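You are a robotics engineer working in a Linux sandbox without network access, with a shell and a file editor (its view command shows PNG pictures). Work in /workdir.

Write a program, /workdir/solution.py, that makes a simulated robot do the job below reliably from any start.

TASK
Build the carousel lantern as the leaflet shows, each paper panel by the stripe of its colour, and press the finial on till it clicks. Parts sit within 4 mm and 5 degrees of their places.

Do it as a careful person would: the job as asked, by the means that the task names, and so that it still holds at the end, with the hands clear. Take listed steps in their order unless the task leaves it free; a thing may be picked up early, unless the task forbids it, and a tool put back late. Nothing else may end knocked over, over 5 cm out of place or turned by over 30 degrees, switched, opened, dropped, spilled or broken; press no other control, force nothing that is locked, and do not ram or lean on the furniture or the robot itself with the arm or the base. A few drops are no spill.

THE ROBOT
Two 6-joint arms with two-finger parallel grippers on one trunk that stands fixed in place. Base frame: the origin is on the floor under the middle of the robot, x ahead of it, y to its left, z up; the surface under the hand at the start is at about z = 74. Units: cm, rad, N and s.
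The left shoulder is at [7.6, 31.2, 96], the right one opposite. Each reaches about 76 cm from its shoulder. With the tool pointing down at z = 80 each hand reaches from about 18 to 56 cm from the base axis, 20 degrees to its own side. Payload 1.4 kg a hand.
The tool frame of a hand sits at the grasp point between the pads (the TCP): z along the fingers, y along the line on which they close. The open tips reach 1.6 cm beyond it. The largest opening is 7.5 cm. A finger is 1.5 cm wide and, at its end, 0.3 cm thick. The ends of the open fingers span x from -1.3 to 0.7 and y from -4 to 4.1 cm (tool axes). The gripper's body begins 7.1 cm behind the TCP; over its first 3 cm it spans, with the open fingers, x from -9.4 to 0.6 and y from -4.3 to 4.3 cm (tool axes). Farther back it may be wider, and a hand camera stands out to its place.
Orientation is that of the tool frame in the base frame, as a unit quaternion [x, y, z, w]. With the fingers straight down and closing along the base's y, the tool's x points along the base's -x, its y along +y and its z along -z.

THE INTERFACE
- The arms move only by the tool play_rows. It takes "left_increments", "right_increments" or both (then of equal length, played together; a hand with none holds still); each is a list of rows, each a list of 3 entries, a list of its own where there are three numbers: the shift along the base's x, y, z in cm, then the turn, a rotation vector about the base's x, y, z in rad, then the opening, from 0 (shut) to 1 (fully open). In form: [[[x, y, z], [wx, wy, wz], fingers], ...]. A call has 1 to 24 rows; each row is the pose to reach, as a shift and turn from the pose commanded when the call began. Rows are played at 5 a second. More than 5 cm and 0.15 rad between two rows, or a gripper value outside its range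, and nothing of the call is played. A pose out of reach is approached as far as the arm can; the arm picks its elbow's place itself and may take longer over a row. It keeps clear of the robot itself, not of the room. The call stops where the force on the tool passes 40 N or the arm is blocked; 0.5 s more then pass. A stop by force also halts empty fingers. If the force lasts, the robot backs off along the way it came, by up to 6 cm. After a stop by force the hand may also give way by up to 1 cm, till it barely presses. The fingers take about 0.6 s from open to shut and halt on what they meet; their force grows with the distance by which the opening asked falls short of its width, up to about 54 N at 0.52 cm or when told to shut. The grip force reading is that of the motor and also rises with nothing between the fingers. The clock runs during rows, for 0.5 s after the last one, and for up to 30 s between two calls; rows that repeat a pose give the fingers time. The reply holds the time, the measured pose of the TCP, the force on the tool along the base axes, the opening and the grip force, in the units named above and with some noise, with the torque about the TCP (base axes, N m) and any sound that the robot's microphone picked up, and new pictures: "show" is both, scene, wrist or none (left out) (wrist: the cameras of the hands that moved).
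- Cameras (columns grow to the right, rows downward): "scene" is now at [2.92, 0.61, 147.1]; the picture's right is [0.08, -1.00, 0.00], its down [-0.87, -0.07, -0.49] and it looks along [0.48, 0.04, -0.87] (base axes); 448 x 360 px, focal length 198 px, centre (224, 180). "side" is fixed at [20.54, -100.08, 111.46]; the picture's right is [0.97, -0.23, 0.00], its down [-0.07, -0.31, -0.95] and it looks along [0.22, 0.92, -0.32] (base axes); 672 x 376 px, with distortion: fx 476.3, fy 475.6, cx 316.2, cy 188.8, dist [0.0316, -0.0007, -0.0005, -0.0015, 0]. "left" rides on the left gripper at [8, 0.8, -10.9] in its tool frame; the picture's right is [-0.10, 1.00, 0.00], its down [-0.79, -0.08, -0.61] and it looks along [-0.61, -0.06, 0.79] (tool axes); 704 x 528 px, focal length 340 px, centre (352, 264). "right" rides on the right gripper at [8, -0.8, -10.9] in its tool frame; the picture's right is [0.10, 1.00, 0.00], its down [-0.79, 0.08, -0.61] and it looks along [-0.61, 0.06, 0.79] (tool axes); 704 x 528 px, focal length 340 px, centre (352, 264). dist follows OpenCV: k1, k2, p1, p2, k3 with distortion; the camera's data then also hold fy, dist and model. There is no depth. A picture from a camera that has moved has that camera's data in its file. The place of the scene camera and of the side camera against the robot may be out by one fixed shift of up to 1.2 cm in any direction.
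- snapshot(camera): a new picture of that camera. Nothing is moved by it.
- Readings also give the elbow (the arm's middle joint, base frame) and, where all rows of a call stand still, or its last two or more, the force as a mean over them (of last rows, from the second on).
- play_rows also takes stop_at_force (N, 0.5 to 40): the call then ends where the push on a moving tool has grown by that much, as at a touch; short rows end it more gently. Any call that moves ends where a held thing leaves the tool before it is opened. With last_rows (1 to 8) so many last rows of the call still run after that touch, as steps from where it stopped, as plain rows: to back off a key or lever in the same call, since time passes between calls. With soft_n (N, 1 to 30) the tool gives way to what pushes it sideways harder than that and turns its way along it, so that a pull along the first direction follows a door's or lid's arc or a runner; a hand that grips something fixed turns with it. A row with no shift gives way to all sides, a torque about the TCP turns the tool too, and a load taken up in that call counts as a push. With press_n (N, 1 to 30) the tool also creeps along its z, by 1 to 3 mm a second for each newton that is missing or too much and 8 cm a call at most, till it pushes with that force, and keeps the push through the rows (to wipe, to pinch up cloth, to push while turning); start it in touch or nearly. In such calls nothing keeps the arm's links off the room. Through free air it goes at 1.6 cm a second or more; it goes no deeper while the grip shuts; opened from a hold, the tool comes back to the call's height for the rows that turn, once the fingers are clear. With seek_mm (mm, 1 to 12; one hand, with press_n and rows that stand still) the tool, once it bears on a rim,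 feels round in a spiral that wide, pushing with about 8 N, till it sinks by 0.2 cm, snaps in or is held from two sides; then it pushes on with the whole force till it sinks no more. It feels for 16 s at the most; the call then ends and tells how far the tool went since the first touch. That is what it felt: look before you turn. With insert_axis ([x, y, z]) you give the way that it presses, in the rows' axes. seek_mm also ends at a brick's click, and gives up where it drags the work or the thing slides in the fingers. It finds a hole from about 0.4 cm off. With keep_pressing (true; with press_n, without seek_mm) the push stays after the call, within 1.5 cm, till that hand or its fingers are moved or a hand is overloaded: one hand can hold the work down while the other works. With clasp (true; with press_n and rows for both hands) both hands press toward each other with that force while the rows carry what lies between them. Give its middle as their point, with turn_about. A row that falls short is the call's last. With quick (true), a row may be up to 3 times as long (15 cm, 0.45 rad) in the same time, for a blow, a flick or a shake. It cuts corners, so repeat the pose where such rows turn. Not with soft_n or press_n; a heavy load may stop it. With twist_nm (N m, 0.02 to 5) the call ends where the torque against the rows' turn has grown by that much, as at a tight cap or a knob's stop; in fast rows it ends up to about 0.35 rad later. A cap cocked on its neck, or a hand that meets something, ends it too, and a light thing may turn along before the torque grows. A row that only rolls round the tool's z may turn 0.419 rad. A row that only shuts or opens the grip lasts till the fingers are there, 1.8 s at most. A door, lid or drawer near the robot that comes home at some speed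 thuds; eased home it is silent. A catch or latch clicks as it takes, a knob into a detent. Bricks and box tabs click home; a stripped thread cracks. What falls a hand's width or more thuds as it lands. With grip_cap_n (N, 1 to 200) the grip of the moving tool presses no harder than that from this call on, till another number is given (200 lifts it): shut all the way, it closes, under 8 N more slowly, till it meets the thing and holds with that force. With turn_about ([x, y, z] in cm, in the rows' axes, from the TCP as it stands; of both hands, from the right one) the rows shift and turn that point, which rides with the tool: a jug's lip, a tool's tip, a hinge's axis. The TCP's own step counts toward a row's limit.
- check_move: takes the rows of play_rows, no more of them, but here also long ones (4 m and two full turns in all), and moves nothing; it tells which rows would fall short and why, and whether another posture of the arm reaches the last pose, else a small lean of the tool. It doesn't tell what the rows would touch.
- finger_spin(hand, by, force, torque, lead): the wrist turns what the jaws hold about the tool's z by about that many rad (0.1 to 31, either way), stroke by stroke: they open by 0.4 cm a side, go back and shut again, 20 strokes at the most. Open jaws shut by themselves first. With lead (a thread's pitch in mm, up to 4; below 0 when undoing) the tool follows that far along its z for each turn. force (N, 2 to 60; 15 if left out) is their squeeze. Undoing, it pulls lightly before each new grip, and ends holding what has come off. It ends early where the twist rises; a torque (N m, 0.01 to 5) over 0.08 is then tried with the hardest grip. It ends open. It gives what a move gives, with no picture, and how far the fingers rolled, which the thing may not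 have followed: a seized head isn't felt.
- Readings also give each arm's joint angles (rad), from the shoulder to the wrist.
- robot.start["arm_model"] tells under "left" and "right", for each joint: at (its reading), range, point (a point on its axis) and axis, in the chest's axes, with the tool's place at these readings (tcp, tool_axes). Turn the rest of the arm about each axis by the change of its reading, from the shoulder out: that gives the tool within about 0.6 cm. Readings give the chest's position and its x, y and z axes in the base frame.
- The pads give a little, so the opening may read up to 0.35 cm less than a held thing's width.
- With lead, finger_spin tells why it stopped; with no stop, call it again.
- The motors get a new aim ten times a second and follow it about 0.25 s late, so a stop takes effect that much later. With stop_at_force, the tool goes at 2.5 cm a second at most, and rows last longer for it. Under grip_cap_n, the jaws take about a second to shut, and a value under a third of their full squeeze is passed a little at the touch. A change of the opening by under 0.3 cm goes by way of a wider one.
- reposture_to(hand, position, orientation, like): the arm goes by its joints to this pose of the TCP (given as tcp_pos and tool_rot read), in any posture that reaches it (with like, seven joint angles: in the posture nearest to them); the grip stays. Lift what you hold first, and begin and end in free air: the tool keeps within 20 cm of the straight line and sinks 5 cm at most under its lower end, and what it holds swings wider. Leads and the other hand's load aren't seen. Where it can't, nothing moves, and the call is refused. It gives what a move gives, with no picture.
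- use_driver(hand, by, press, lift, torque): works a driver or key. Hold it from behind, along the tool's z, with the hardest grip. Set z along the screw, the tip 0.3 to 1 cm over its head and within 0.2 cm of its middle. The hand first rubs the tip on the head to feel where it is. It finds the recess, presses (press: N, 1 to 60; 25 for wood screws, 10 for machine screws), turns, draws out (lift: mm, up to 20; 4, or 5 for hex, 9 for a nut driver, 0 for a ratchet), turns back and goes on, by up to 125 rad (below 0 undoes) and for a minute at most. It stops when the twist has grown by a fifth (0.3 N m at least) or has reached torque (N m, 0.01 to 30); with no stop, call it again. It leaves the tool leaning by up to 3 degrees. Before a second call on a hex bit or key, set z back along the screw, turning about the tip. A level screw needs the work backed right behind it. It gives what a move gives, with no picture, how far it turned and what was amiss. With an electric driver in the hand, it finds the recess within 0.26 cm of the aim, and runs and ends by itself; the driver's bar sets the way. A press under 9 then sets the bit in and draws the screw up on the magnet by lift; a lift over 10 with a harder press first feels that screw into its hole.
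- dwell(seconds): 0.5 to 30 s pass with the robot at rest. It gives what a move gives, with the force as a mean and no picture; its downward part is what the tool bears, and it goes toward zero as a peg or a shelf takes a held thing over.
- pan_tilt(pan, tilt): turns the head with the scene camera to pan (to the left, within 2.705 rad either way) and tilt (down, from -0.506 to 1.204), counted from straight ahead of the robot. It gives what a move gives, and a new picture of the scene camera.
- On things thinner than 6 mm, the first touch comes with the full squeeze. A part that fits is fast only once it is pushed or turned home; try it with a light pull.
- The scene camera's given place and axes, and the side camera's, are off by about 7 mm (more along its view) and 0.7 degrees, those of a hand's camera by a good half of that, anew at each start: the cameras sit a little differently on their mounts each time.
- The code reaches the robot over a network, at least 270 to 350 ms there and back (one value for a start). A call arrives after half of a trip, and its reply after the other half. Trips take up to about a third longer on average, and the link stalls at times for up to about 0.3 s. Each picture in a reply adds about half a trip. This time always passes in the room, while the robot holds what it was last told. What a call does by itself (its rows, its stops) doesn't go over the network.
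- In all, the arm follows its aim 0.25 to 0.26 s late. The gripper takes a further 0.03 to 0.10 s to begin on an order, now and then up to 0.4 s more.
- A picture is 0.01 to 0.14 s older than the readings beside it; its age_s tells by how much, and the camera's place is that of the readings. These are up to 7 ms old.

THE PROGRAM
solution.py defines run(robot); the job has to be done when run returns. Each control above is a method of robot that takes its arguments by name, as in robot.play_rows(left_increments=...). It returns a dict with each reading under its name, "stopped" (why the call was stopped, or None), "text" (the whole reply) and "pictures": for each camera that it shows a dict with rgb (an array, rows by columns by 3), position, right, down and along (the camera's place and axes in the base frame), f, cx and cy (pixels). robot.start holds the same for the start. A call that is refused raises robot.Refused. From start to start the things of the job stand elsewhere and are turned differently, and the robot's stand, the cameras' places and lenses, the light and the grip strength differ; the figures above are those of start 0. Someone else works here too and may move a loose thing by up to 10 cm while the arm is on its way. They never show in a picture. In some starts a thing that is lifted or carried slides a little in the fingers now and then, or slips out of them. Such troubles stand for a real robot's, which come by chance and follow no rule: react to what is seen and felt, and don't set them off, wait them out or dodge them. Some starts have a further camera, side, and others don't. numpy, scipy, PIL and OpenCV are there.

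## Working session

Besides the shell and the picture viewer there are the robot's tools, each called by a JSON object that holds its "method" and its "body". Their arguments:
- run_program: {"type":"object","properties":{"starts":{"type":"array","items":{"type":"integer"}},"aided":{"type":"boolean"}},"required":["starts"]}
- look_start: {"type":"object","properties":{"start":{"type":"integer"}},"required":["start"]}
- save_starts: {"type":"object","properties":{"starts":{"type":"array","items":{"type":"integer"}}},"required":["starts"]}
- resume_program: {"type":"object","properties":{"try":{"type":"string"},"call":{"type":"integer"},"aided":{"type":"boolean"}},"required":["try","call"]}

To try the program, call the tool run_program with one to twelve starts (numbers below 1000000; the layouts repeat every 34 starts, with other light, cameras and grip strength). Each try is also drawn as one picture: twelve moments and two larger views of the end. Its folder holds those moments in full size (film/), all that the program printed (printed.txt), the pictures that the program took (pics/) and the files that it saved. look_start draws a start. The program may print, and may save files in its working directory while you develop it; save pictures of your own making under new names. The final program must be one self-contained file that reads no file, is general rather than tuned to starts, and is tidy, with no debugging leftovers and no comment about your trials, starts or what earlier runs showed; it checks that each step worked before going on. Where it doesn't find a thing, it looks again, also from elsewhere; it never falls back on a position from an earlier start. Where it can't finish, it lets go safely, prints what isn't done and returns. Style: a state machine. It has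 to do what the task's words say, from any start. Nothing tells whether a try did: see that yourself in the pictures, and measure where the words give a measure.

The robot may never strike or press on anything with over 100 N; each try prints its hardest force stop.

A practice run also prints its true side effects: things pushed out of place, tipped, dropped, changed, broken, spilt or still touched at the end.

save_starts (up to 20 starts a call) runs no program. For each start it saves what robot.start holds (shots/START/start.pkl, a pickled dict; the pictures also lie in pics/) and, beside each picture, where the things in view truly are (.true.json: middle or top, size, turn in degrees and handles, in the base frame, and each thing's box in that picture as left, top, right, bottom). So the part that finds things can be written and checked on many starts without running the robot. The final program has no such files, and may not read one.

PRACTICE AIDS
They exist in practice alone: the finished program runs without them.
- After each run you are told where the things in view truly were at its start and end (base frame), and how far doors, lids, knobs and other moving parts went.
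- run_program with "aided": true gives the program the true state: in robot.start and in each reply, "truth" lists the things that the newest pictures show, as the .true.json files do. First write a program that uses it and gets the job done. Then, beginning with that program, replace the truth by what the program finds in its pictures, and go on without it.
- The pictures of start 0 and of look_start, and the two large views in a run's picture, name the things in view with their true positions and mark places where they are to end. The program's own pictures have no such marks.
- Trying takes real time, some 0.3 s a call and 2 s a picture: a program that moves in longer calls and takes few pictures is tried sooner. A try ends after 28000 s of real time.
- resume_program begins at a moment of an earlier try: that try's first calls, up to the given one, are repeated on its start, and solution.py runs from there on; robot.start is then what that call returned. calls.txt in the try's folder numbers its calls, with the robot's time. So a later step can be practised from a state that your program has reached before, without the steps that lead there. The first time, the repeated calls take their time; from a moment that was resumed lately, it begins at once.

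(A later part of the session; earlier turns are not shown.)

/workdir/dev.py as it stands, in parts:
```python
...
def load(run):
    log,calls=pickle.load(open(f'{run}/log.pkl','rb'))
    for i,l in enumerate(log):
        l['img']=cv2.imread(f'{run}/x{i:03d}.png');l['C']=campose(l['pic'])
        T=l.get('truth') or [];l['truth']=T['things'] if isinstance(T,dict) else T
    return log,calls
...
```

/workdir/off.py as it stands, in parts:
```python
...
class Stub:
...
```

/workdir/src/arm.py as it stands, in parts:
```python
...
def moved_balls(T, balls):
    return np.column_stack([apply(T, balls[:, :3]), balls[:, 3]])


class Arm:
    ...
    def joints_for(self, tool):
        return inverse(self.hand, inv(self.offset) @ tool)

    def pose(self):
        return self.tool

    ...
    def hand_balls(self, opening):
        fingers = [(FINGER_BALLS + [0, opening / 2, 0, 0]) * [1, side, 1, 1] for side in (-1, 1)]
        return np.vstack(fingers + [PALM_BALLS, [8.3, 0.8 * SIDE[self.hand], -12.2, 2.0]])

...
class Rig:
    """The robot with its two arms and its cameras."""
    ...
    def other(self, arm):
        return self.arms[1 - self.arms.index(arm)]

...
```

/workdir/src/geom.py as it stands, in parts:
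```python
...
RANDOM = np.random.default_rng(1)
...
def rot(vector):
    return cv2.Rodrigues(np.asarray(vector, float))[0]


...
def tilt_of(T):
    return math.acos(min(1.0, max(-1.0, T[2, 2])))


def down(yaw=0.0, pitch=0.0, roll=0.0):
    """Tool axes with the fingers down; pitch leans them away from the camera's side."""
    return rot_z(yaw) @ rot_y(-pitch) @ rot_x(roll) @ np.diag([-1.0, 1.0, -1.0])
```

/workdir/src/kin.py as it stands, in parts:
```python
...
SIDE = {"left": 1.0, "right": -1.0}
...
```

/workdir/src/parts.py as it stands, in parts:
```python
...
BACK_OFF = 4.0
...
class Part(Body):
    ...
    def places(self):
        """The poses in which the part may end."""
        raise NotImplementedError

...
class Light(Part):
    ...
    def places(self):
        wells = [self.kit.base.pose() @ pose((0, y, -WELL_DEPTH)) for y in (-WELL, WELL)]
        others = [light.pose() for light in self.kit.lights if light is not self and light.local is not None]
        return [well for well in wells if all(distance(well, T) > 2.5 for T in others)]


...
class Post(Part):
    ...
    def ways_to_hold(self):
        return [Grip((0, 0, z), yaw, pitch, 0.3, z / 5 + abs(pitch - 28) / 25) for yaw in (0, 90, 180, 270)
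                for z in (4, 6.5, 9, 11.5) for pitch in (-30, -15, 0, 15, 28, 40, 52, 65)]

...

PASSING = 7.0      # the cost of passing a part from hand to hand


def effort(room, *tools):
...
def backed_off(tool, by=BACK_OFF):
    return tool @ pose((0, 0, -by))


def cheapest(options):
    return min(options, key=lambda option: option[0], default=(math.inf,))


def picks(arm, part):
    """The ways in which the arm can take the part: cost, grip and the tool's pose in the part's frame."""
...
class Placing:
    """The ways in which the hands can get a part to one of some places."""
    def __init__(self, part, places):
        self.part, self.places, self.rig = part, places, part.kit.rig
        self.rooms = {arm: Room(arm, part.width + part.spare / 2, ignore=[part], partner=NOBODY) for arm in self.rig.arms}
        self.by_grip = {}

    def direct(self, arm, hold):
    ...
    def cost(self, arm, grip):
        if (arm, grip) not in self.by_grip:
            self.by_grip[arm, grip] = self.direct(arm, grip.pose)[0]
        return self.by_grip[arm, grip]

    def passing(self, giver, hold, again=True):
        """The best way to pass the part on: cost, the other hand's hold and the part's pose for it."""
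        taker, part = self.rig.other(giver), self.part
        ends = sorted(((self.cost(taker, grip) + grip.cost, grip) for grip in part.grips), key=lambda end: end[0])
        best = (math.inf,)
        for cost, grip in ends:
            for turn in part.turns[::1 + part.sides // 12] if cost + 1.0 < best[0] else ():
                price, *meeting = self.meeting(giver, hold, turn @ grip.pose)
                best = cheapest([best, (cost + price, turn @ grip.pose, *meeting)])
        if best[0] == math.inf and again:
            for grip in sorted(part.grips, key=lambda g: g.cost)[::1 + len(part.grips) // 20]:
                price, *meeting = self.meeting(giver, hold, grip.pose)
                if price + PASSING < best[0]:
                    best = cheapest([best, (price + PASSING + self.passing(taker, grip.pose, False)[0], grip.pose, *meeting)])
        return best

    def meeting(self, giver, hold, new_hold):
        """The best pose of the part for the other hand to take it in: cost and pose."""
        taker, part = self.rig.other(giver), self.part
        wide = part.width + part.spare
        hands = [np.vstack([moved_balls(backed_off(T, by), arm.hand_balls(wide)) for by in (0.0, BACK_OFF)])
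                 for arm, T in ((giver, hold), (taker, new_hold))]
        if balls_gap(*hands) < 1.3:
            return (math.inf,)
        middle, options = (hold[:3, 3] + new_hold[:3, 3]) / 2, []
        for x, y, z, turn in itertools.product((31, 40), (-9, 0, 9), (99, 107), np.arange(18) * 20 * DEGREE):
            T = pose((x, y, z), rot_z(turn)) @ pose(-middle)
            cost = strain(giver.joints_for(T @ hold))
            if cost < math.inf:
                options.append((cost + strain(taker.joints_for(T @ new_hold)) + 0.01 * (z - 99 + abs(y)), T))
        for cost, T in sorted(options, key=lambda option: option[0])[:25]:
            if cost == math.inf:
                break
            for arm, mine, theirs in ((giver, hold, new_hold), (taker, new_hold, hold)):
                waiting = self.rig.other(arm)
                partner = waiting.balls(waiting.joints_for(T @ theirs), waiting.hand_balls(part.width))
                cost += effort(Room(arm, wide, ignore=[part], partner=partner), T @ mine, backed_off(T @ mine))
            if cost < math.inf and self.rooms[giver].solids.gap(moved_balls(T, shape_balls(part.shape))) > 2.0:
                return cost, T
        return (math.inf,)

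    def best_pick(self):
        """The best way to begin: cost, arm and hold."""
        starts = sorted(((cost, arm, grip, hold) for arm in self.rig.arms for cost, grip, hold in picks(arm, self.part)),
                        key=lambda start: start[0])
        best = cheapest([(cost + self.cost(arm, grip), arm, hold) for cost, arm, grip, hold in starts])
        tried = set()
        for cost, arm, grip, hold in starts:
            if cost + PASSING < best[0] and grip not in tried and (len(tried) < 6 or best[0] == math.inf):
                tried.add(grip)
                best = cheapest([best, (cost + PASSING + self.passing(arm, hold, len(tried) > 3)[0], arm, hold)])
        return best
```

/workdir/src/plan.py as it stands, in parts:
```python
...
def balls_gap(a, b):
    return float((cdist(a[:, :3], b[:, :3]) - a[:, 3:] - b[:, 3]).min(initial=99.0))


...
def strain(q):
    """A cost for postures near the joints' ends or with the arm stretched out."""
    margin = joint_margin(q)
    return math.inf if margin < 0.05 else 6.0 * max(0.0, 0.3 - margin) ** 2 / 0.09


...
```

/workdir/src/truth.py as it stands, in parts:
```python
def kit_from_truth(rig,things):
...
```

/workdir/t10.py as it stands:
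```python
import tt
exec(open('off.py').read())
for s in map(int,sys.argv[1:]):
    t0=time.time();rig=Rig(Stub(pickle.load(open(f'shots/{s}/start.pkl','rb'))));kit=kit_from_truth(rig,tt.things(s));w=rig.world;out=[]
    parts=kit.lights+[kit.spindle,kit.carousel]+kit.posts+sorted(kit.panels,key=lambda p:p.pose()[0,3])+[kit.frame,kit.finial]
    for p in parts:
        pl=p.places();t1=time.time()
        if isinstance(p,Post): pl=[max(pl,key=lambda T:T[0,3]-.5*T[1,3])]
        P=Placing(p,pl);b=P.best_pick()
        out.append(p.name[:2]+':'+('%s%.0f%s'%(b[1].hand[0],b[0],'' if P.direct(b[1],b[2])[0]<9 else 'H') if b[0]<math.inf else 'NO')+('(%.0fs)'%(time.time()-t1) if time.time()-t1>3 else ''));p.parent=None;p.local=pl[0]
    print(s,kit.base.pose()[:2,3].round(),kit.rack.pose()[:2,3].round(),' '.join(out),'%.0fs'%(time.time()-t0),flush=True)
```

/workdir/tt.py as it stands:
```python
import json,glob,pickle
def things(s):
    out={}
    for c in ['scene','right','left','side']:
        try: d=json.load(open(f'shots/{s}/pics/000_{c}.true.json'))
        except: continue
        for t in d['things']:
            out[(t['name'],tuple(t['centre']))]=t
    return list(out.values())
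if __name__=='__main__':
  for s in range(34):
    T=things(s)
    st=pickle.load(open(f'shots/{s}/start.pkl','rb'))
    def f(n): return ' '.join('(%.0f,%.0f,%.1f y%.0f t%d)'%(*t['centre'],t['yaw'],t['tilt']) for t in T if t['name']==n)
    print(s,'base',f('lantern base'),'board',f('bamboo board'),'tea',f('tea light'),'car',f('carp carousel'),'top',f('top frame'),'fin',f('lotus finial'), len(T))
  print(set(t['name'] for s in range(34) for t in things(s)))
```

```bash
cd /workdir; cat > t11.py <<'E'
import tt
exec(open('off.py').read())
s=2;rig=Rig(Stub(pickle.load(open(f'shots/{s}/start.pkl','rb'))));kit=kit_from_truth(rig,tt.things(s));L,R=rig.arms
p=kit.posts[0];pl=[max(p.places(),key=lambda T:T[0,3]-.5*T[1,3])];P=Placing(p,pl)
def d(g): T=g.pose;return 'z%.1f dir%s'%(T[2,3],np.round(T[:3,2],1))
print(len(p.grips))
for a in (L,R):
    print(a.hand,'place',[(d(g),round(P.cost(a,g),1)) for g in p.grips if P.cost(a,g)<9])
    print(a.hand,'pick',[(d(g),round(c,1)) for c,g,h in picks(a,p)][:12])
c,g,h=picks(L,p)[0]
for g2 in p.grips:
    if P.cost(R,g2)<9:
        hands = [np.vstack([moved_balls(backed_off(T, by), arm.hand_balls(3.8)) for by in (0.0, BACK_OFF)]) for arm, T in ((L, h), (R, g2.pose))]
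        print(d(g2),round(balls_gap(*hands),1),P.meeting(L,h,g2.pose)[0])
E
python t11.py
```

```text
108
left place [('z4.2 dir[ 0.   0.8 -0.6]', 0.0), ('z6.7 dir[ 0.   0.6 -0.8]', 3.0), ('z6.7 dir[ 0.   0.8 -0.6]', 0.0), ('z6.6 dir[ 0.   0.9 -0.4]', 0.0), ('z9.2 dir[ 0.   0.8 -0.6]', 0.0), ('z9.1 dir[ 0.   0.9 -0.4]', 0.0), ('z11.7 dir[ 0.   0.8 -0.6]', 0.3), ('z11.6 dir[ 0.   0.9 -0.4]', 0.0), ('z4.2 dir[-0.8  0.  -0.6]', 0.0), ('z6.7 dir[-0.6  0.  -0.8]', 0.3), ('z6.7 dir[-0.8  0.  -0.6]', 0.0), ('z6.6 dir[-0.9  0.  -0.4]', 0.0), ('z9.2 dir[-0.6  0.  -0.8]', 1.0), ('z9.2 dir[-0.8  0.  -0.6]', 0.0), ('z9.1 dir[-0.9  0.  -0.4]', 0.0), ('z11.7 dir[-0.6  0.  -0.8]', 2.6), ('z11.7 dir[-0.8  0.  -0.6]', 0.0), ('z11.6 dir[-0.9  0.  -0.4]', 0.0)]
left pick [('z6.8 dir[ 0.5  0.  -0.9]', 1.3), ('z9.3 dir[ 0.5  0.  -0.9]', 1.8), ('z9.3 dir[-0.  -0.5 -0.9]', 1.8), ('z6.7 dir[ 0.6  0.  -0.8]', 1.9), ('z6.8 dir[ 0.3  0.  -1. ]', 2.0), ('z6.8 dir[-0.  -0.5 -0.9]', 2.0), ('z9.2 dir[ 0.6  0.  -0.8]', 2.3), ('z11.8 dir[ 0.5  0.  -0.9]', 2.3), ('z11.8 dir[-0.  -0.5 -0.9]', 2.3), ('z9.3 dir[ 0.3  0.  -1. ]', 2.3), ('z9.3 dir[-0.  -0.3 -1. ]', 2.3), ('z9.3 dir[ 0.   0.3 -1. ]', 2.3)]
right place [('z4.3 dir[-0.  -0.3 -1. ]', 1.2), ('z6.8 dir[-0.  -0.5 -0.9]', 0.4), ('z6.8 dir[-0.  -0.3 -1. ]', 1.2), ('z9.3 dir[-0.  -0.5 -0.9]', 0.4), ('z9.3 dir[-0.  -0.3 -1. ]', 1.2), ('z9.3 dir[ 0.  0. -1.]', 3.1), ('z11.8 dir[-0.  -0.5 -0.9]', 0.4), ('z11.8 dir[-0.  -0.3 -1. ]', 1.2), ('z11.8 dir[ 0.  0. -1.]', 3.1), ('z4.2 dir[-0.8  0.  -0.6]', 0.0), ('z6.8 dir[-0.3  0.  -1. ]', 0.0), ('z6.8 dir[-0.5  0.  -0.9]', 0.0), ('z6.7 dir[-0.6  0.  -0.8]', 0.0), ('z6.7 dir[-0.8  0.  -0.6]', 0.0), ('z6.6 dir[-0.9  0.  -0.4]', 0.0), ('z9.3 dir[-0.3  0.  -1. ]', 0.0), ('z9.3 dir[-0.5  0.  -0.9]', 0.0), ('z9.2 dir[-0.6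  0.  -0.8]', 0.0), ('z9.2 dir[-0.8  0.  -0.6]', 0.0), ('z9.1 dir[-0.9  0.  -0.4]', 0.0), ('z11.8 dir[-0.3  0.  -1. ]', 0.0), ('z11.8 dir[-0.5  0.  -0.9]', 0.0), ('z11.7 dir[-0.6  0.  -0.8]', 0.0), ('z11.7 dir[-0.8  0.  -0.6]', 0.0), ('z11.6 dir[-0.9  0.  -0.4]', 0.0), ('z6.8 dir[-0.  -0.3 -1. ]', 0.0), ('z6.8 dir[-0.  -0.5 -0.9]', 0.0), ('z6.7 dir[-0.  -0.6 -0.8]', 0.0), ('z6.7 dir[-0.  -0.8 -0.6]', 0.0), ('z9.3 dir[-0.  -0.3 -1. ]', 0.0), ('z9.3 dir[-0.  -0.5 -0.9]', 0.0), ('z9.2 dir[-0.  -0.6 -0.8]', 0.0), ('z9.2 dir[-0.  -0.8 -0.6]', 0.0), ('z9.1 dir[-0.  -0.9 -0.4]', 0.0), ('z11.8 dir[-0.  -0.3 -1. ]', 0.6), ('z11.8 dir[-0.  -0.5 -0.9]', 0.0), ('z11.7 dir[-0.  -0.6 -0.8]', 0.0), ('z11.7 dir[-0.  -0.8 -0.6]', 0.0), ('z11.6 dir[-0.  -0.9 -0.4]', 0.0)]
right pick [('z4.2 dir[ 0.   0.8 -0.6]', 2.6), ('z6.7 dir[ 0.   0.8 -0.6]', 2.6), ('z4.1 dir[ 0.   0.9 -0.4]', 2.6), ('z9.2 dir[ 0.   0.8 -0.6]', 2.8), ('z6.6 dir[ 0.   0.9 -0.4]', 2.8), ('z11.7 dir[ 0.   0.8 -0.6]', 3.3), ('z9.1 dir[ 0.   0.9 -0.4]', 3.3), ('z11.6 dir[ 0.   0.9 -0.4]', 3.8), ('z6.7 dir[ 0.   0.6 -0.8]', 5.6)]
z4.3 dir[-0.  -0.3 -1. ] -2.6 inf
z6.8 dir[-0.  -0.5 -0.9] -3.2 inf
z6.8 dir[-0.  -0.3 -1. ] -2.9 inf
z9.3 dir[-0.  -0.5 -0.9] -2.1 inf
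z9.3 dir[-0.  -0.3 -1. ] -2.6 inf
z9.3 dir[ 0.  0. -1.] -3.7 inf
z11.8 dir[-0.  -0.5 -0.9] -1.9 inf
z11.8 dir[-0.  -0.3 -1. ] -2.5 inf
z11.8 dir[ 0.  0. -1.] -3.7 inf
z4.2 dir[-0.8  0.  -0.6] -2.1 inf
z6.8 dir[-0.3  0.  -1. ] -5.9 inf
z6.8 dir[-0.5  0.  -0.9] -3.1 inf
z6.7 dir[-0.6  0.  -0.8] -2.9 inf
z6.7 dir[-0.8  0.  -0.6] -2.1 inf
z6.6 dir[-0.9  0.  -0.4] -2.3 inf
z9.3 dir[-0.3  0.  -1. ] -4.4 inf
z9.3 dir[-0.5  0.  -0.9] -3.4 inf
z9.2 dir[-0.6  0.  -0.8] -2.7 inf
z9.2 dir[-0.8  0.  -0.6] -2.0 inf
z9.1 dir[-0.9  0.  -0.4] -2.5 inf
z11.8 dir[-0.3  0.  -1. ] -3.6 inf
z11.8 dir[-0.5  0.  -0.9] -3.4 inf
z11.7 dir[-0.6  0.  -0.8] -2.6 inf
z11.7 dir[-0.8  0.  -0.6] -2.2 inf
z11.6 dir[-0.9  0.  -0.4] -2.1 inf
z6.8 dir[-0.  -0.3 -1. ] -4.4 inf
z6.8 dir[-0.  -0.5 -0.9] -4.1 inf
z6.7 dir[-0.  -0.6 -0.8] -3.7 inf
z6.7 dir[-0.  -0.8 -0.6] -2.4 inf
z9.3 dir[-0.  -0.3 -1. ] -4.1 inf
z9.3 dir[-0.  -0.5 -0.9] -3.6 inf
z9.2 dir[-0.  -0.6 -0.8] -3.8 inf
z9.2 dir[-0.  -0.8 -0.6] -2.9 inf
z9.1 dir[-0.  -0.9 -0.4] -2.3 inf
z11.8 dir[-0.  -0.3 -1. ] -3.4 inf
z11.8 dir[-0.  -0.5 -0.9] -3.8 inf
z11.7 dir[-0.  -0.6 -0.8] -3.8 inf
z11.7 dir[-0.  -0.8 -0.6] -3.9 inf
z11.6 dir[-0.  -0.9 -0.4] -2.7 inf
```

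```bash
cd /workdir; sed -i 's/for pitch in (-30, -15, 0, 15, 28, 40, 52, 65)\]/for pitch in (-70, -55, -40, -20, 0, 15, 28, 40, 52, 65, 78)]/' src/parts.py
(timeout 280 python t10.py 0 2 9  > /tmp/a.txt 2>&1 &  timeout 280 python t10.py  23 25 5 >/tmp/b.txt 2>&1; wait); cat /tmp/a.txt /tmp/b.txt
cat > t11.py <<'E'
import tt
exec(open('off.py').read())
s=2;rig=Rig(Stub(pickle.load(open(f'shots/{s}/start.pkl','rb'))));kit=kit_from_truth(rig,tt.things(s));L,R=rig.arms
p=kit.posts[0];pl=[max(p.places(),key=lambda T:T[0,3]-.5*T[1,3])];P=Placing(p,pl)
def d(g): T=g.pose;return 'z%.1f dir%s up%.1f'%(T[2,3],np.round(T[:3,2],1),T[2,0])
n=0
for a,b in ((L,R),(R,L)):
  for c,g,h in picks(a,p):
    for g2 in p.grips:
        if P.cost(b,g2)<9:
            hands = [np.vstack([moved_balls(backed_off(T, by), arm.hand_balls(3.8)) for by in (0.0, BACK_OFF)]) for arm, T in ((a, h), (b, g2.pose))]
            gp=balls_gap(*hands)
            if gp>.8 and n<50: n+=1;print(a.hand,round(c,1),d(g),'|',d(g2),round(gp,1),round(P.meeting(a,h,g2.pose)[0],1))
E
python t11.py
```

```text
0 [ 43. -11.] [42. 20.] te:NO te:r2 sp:l0 ca:r0 po:l22H po:l2 po:r2 po:l1 gr:r1 re:r1 bl:l2 ye:l17H fr:r0 fi:r0 12s
2 [42. -3.] [42. 30.] te:l1 te:l1 sp:l0 ca:r0 po:l23H po:l1 po:l2 po:l1 gr:l1 re:l5 bl:l2 ye:l1 fr:r0 fi:r0 7s
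9 [36. -8.] [42. 24.] te:l2 te:l4 sp:l0 ca:r0 po:l23H po:l1 po:l2 po:l1 gr:r3 re:l0 bl:l17H(3s) ye:l2 fr:r0 fi:r0 12s
23 [42. -0.] [42. 30.] te:l2(3s) te:l2 sp:l0 ca:r0 po:l23H po:l1 po:l2 po:l1 gr:l2 re:l0 bl:l0 ye:l3 fr:r0 fi:NO 12s
25 [44. -8.] [42. 24.] te:l2 te:l1 sp:l0 ca:r0 po:l23H po:l1 po:r5 po:l1 gr:r5 re:l2 bl:l2 ye:l17H fr:r0 fi:r0 7s
5 [49. -3.] [46. 30.] te:l2 te:r2 sp:l0 ca:r1 po:l23H po:r3 po:l2 po:l1 gr:l17H re:l1 bl:l1 ye:NO fr:r1 fi:r1 12s
left 3.5 z4.2 dir[ 0.   0.6 -0.8] up0.6 | z9.2 dir[-0.  -0.8 -0.6] up0.8 1.2 inf
left 3.5 z4.2 dir[ 0.   0.6 -0.8] up0.6 | z9.2 dir[-0.  -0.6 -0.8] up0.6 1.2 inf
left 3.5 z4.2 dir[ 0.   0.6 -0.8] up0.6 | z11.6 dir[-0.  -0.9 -0.3] up0.9 2.7 inf
left 3.5 z4.2 dir[ 0.   0.6 -0.8] up0.6 | z11.7 dir[-0.  -0.8 -0.6] up0.8 2.8 inf
left 3.5 z4.2 dir[ 0.   0.6 -0.8] up0.6 | z11.7 dir[-0.  -0.6 -0.8] up0.6 2.8 inf
left 3.5 z4.2 dir[ 0.   0.6 -0.8] up0.6 | z11.6 dir[-0.  -0.9 -0.4] up-0.9 1.1 inf
left 3.5 z4.2 dir[ 0.   0.6 -0.8] up0.6 | z11.6 dir[-0.  -1.  -0.2] up-1.0 2.4 0.6
left 4.0 z6.7 dir[ 0.   0.6 -0.8] up0.6 | z11.6 dir[-0.  -0.9 -0.3] up0.9 1.1 inf
left 4.0 z6.7 dir[ 0.   0.6 -0.8] up0.6 | z11.7 dir[-0.  -0.8 -0.6] up0.8 1.2 inf
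left 4.0 z6.7 dir[ 0.   0.6 -0.8] up0.6 | z11.7 dir[-0.  -0.6 -0.8] up0.6 1.2 inf
left 4.0 z6.7 dir[ 0.   0.6 -0.8] up0.6 | z11.6 dir[-0.  -1.  -0.2] up-1.0 1.1 inf
left 6.2 z11.7 dir[ 0.   0.6 -0.8] up0.6 | z6.7 dir[-0.  -0.6 -0.8] up0.6 1.2 inf
left 6.4 z6.7 dir[ 0.   0.8 -0.6] up0.8 | z11.6 dir[-0.  -0.9 -0.3] up0.9 2.0 inf
left 6.4 z6.7 dir[ 0.   0.8 -0.6] up0.8 | z11.7 dir[-0.  -0.8 -0.6] up0.8 2.0 inf
left 6.4 z6.7 dir[ 0.   0.8 -0.6] up0.8 | z11.7 dir[-0.  -0.6 -0.8] up0.6 2.1 inf
left 6.4 z6.7 dir[ 0.   0.8 -0.6] up0.8 | z11.8 dir[-0.  -0.3 -0.9] up0.3 1.9 inf
left 6.4 z6.7 dir[ 0.   0.8 -0.6] up0.8 | z11.7 dir[-0.  -0.8 -0.6] up-0.8 2.0 1.4
left 6.4 z6.7 dir[ 0.   0.8 -0.6] up0.8 | z11.6 dir[-0.  -0.9 -0.4] up-0.9 2.0 0.0
left 6.4 z6.7 dir[ 0.   0.8 -0.6] up0.8 | z11.6 dir[-0.  -1.  -0.2] up-1.0 2.1 0.0
```

```bash
cd /workdir; python - <<'E'
p='/workdir/src/parts.py';s=open(p).read()
a=s.index('        middle, options = (hold');b=s.index('        for cost, T in sorted(options')
s=s[:a]+'''        easy = [down(-0.9 * SIDE[arm.hand], 0.8) @ T[:3, :3].T for arm, T in ((giver, hold), (taker, new_hold))]
        mean = Rotation.from_matrix(easy).mean().as_matrix()
        options = []
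        for scatter in RANDOM.normal(size=(300, 6)).clip(-2, 2) * [4.0, 4.0, 3.0, 0.5, 0.5, 0.5]:
            T = pose(MEETING + scatter[:3], rot(scatter[3:]) @ mean) @ pose(-(hold[:3, 3] + new_hold[:3, 3]) / 2)
            cost = strain(giver.joints_for(T @ hold)) + 0.6 * tilt_of(T)
            if cost < math.inf:
                options.append((cost + strain(taker.joints_for(T @ new_hold)), T))
'''+s[b:]
s=s.replace('''PASSING = 7.0      # the cost of passing a part from hand to hand
''','''PASSING = 7.0      # the cost of passing a part from hand to hand
MEETING = np.array([36.0, 0.0, 102.0])
''').replace("if balls_gap(*hands) < 1.3:","if balls_gap(*hands) < 1.5:")
open(p,'w').write(s)
E
python t11.py; (timeout 280 python t10.py 0 2 9  > /tmp/a.txt 2>&1 &  timeout 280 python t10.py  7 25 5 >/tmp/b.txt 2>&1; wait); cat /tmp/a.txt /tmp/b.txt
```

```text
left 3.5 z4.2 dir[ 0.   0.6 -0.8] up0.6 | z9.2 dir[-0.  -0.8 -0.6] up0.8 1.2 inf
left 3.5 z4.2 dir[ 0.   0.6 -0.8] up0.6 | z9.2 dir[-0.  -0.6 -0.8] up0.6 1.2 inf
left 3.5 z4.2 dir[ 0.   0.6 -0.8] up0.6 | z11.6 dir[-0.  -0.9 -0.3] up0.9 2.7 1.6
left 3.5 z4.2 dir[ 0.   0.6 -0.8] up0.6 | z11.7 dir[-0.  -0.8 -0.6] up0.8 2.8 3.3
left 3.5 z4.2 dir[ 0.   0.6 -0.8] up0.6 | z11.7 dir[-0.  -0.6 -0.8] up0.6 2.8 inf
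left 3.5 z4.2 dir[ 0.   0.6 -0.8] up0.6 | z11.6 dir[-0.  -0.9 -0.4] up-0.9 1.1 inf
left 3.5 z4.2 dir[ 0.   0.6 -0.8] up0.6 | z11.6 dir[-0.  -1.  -0.2] up-1.0 2.4 0.8
left 4.0 z6.7 dir[ 0.   0.6 -0.8] up0.6 | z11.6 dir[-0.  -0.9 -0.3] up0.9 1.1 inf
left 4.0 z6.7 dir[ 0.   0.6 -0.8] up0.6 | z11.7 dir[-0.  -0.8 -0.6] up0.8 1.2 inf
left 4.0 z6.7 dir[ 0.   0.6 -0.8] up0.6 | z11.7 dir[-0.  -0.6 -0.8] up0.6 1.2 inf
left 4.0 z6.7 dir[ 0.   0.6 -0.8] up0.6 | z11.6 dir[-0.  -1.  -0.2] up-1.0 1.1 inf
left 6.2 z11.7 dir[ 0.   0.6 -0.8] up0.6 | z6.7 dir[-0.  -0.6 -0.8] up0.6 1.2 inf
left 6.4 z6.7 dir[ 0.   0.8 -0.6] up0.8 | z11.6 dir[-0.  -0.9 -0.3] up0.9 2.0 1.1
left 6.4 z6.7 dir[ 0.   0.8 -0.6] up0.8 | z11.7 dir[-0.  -0.8 -0.6] up0.8 2.0 1.6
left 6.4 z6.7 dir[ 0.   0.8 -0.6] up0.8 | z11.7 dir[-0.  -0.6 -0.8] up0.6 2.1 1.1
left 6.4 z6.7 dir[ 0.   0.8 -0.6] up0.8 | z11.8 dir[-0.  -0.3 -0.9] up0.3 1.9 inf
left 6.4 z6.7 dir[ 0.   0.8 -0.6] up0.8 | z11.7 dir[-0.  -0.8 -0.6] up-0.8 2.0 1.8
left 6.4 z6.7 dir[ 0.   0.8 -0.6] up0.8 | z11.6 dir[-0.  -0.9 -0.4] up-0.9 2.0 0.2
left 6.4 z6.7 dir[ 0.   0.8 -0.6] up0.8 | z11.6 dir[-0.  -1.  -0.2] up-1.0 2.1 0.3
0 [ 43. -11.] [42. 20.] te:NO te:r2 sp:l0 ca:r0 po:r19H po:l2 po:r2 po:l1 gr:r1 re:r1 bl:l2 ye:l15H fr:r0 fi:r0 13s
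2 [42. -3.] [42. 30.] te:l1 te:l1 sp:l0 ca:r0 po:l22H po:l1 po:l2 po:l1 gr:l1 re:l5 bl:l2 ye:l1 fr:r0 fi:r0 5s
9 [36. -8.] [42. 24.] te:l2 te:l4 sp:l0 ca:r0 po:l21H po:l1 po:l2 po:l1 gr:r3 re:l0 bl:l14H ye:l2 fr:r0 fi:r0 11s
7 [ 46. -18.] [46. 14.] te:r1 te:l2 sp:r1 ca:r0 po:r4 po:r2 po:r2 po:l1 gr:r6 re:r2 bl:l4 ye:r27H fr:r1 fi:r0 11s
25 [44. -8.] [42. 24.] te:l2 te:l1 sp:l0 ca:r0 po:l24H po:l1 po:r5 po:l1 gr:r5 re:l2 bl:l2 ye:l15H fr:r0 fi:r0 9s
5 [49. -3.] [46. 30.] te:l2 te:r2 sp:l0 ca:r1 po:l24H po:r3 po:l2 po:l1 gr:l17H re:l1 bl:l1 ye:NO fr:r1 fi:r1 8s
```

```bash
cd /workdir; python - <<'E'
p='/workdir/src/parts.py';s=open(p).read()
a=s.index('    def passing(self');b=s.index('    def meeting(self')
s=s[:a]+'''    def passing(self, starts, limit=math.inf):
        """The best way on from one of these (cost, arm, hold) by the other hand.

        Gives the cost, that arm and hold, the other hand's hold and the part's pose when it is passed.
        """
        part, best = self.part, (limit,)
        pairs = [(cost + PASSING + grip.cost + self.cost(self.rig.other(arm), grip), arm, hold, turn @ grip.pose)
                 for cost, arm, hold in starts for grip in part.grips for turn in part.turns[::1 + part.sides // 12]]
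        for cost, arm, hold, new_hold in sorted(pairs, key=lambda pair: pair[0]):
            if cost + 1.0 >= best[0]:
                break
            price, *meeting = self.meeting(arm, hold, new_hold)
            best = cheapest([best, (cost + price, arm, hold, new_hold, *meeting)])
        return best if len(best) > 1 else (math.inf,)

    def passing_twice(self, starts):
        """The same, where the part has to come back to the first hand in a new hold."""
        for cost, arm, hold in starts[:12]:
            middles = []
            for grip, turn in itertools.product(self.part.grips, self.part.turns[::1 + self.part.sides // 6]):
                price, *meeting = self.meeting(arm, hold, turn @ grip.pose)
                if price < math.inf:
                    middles.append((cost + PASSING + price, self.rig.other(arm), turn @ grip.pose, *meeting))
            best = self.passing([middle[:3] for middle in middles])
            for _, _, new_hold, meeting in middles if best[0] < math.inf else ():
                if new_hold is best[2]:
                    return best[0], arm, hold, new_hold, meeting
        return (math.inf,)

'''+s[b:]
a=s.index('    def best_pick(self')
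s=s[:a]+'''    def best_way(self, starts, direct):
        best = cheapest([direct, self.passing(starts, direct[0])])
        return best if best[0] < math.inf else self.passing_twice(starts)

    def best_pick(self):
        """The best way to begin: cost, arm and hold."""
        starts = sorted(((cost, arm, hold, grip) for arm in self.rig.arms for cost, grip, hold in picks(arm, self.part)),
                        key=lambda start: start[0])
        direct = cheapest([(cost + self.cost(arm, grip), arm, hold) for cost, arm, hold, grip in starts])
        return self.best_way([start[:3] for start in starts[:60]], direct)[:3]
'''
s=s.replace('''        hands = [np.vstack([moved_balls(backed_off(T, by), arm.hand_balls(wide)) for by in (0.0, BACK_OFF)])
                 for arm, T in ((giver, hold), (taker, new_hold))]
        if balls_gap(*hands) < 1.5:
            return (math.inf,)
''','''        for one, two in ((0.0, 0.0), (0.0, BACK_OFF), (BACK_OFF, 0.0)):
            if balls_gap(moved_balls(backed_off(hold, one), self.hands[giver]),
                         moved_balls(backed_off(new_hold, two), self.hands[taker])) < 1.5:
                return (math.inf,)
''').replace('''        self.by_grip = {}
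''','''        self.hands = {arm: arm.hand_balls(part.width + part.spare) for arm in self.rig.arms}
        self.by_grip = {}
''')
open(p,'w').write(s)
E
(timeout 280 python t10.py 0 2 9  > /tmp/a.txt 2>&1 &  timeout 280 python t10.py  7 25 5 >/tmp/b.txt 2>&1; wait); cat /tmp/a.txt /tmp/b.txt
```

```text
0 [ 43. -11.] [42. 20.] te:NO te:r2 sp:l0 ca:r0 po:l19H po:l2 po:r2 po:l1 gr:r1 re:r1 bl:l2 ye:l15H fr:r0 fi:r0 14s
2 [42. -3.] [42. 30.] te:l1(4s) te:l1 sp:l0 ca:r0 po:l16H po:l1 po:l2 po:l1 gr:l1 re:l5 bl:l2 ye:l1 fr:r0 fi:r0 17s
9 [36. -8.] [42. 24.] te:l2 te:l4 sp:l0 ca:r0 po:l16H po:l1 po:l2 po:l1 gr:r3 re:l0 bl:l11H ye:l2 fr:r0 fi:r0 9s
7 [ 46. -18.] [46. 14.] te:r1 te:l2 sp:r1 ca:r0 po:r4 po:r2 po:r2 po:l1 gr:r6 re:r2 bl:l4 ye:r20H fr:r1 fi:r0 11s
25 [44. -8.] [42. 24.] te:l2 te:l1 sp:l0 ca:r0 po:l17H po:l1 po:r5 po:l1 gr:r5 re:l2 bl:l2 ye:l13H fr:r0 fi:r0 11s
5 [49. -3.] [46. 30.] te:l2 te:r2 sp:l0 ca:r1 po:l16H po:r3 po:l2 po:l1 gr:l13H re:l1 bl:l1 ye:l20H fr:r1 fi:r1 12s
```

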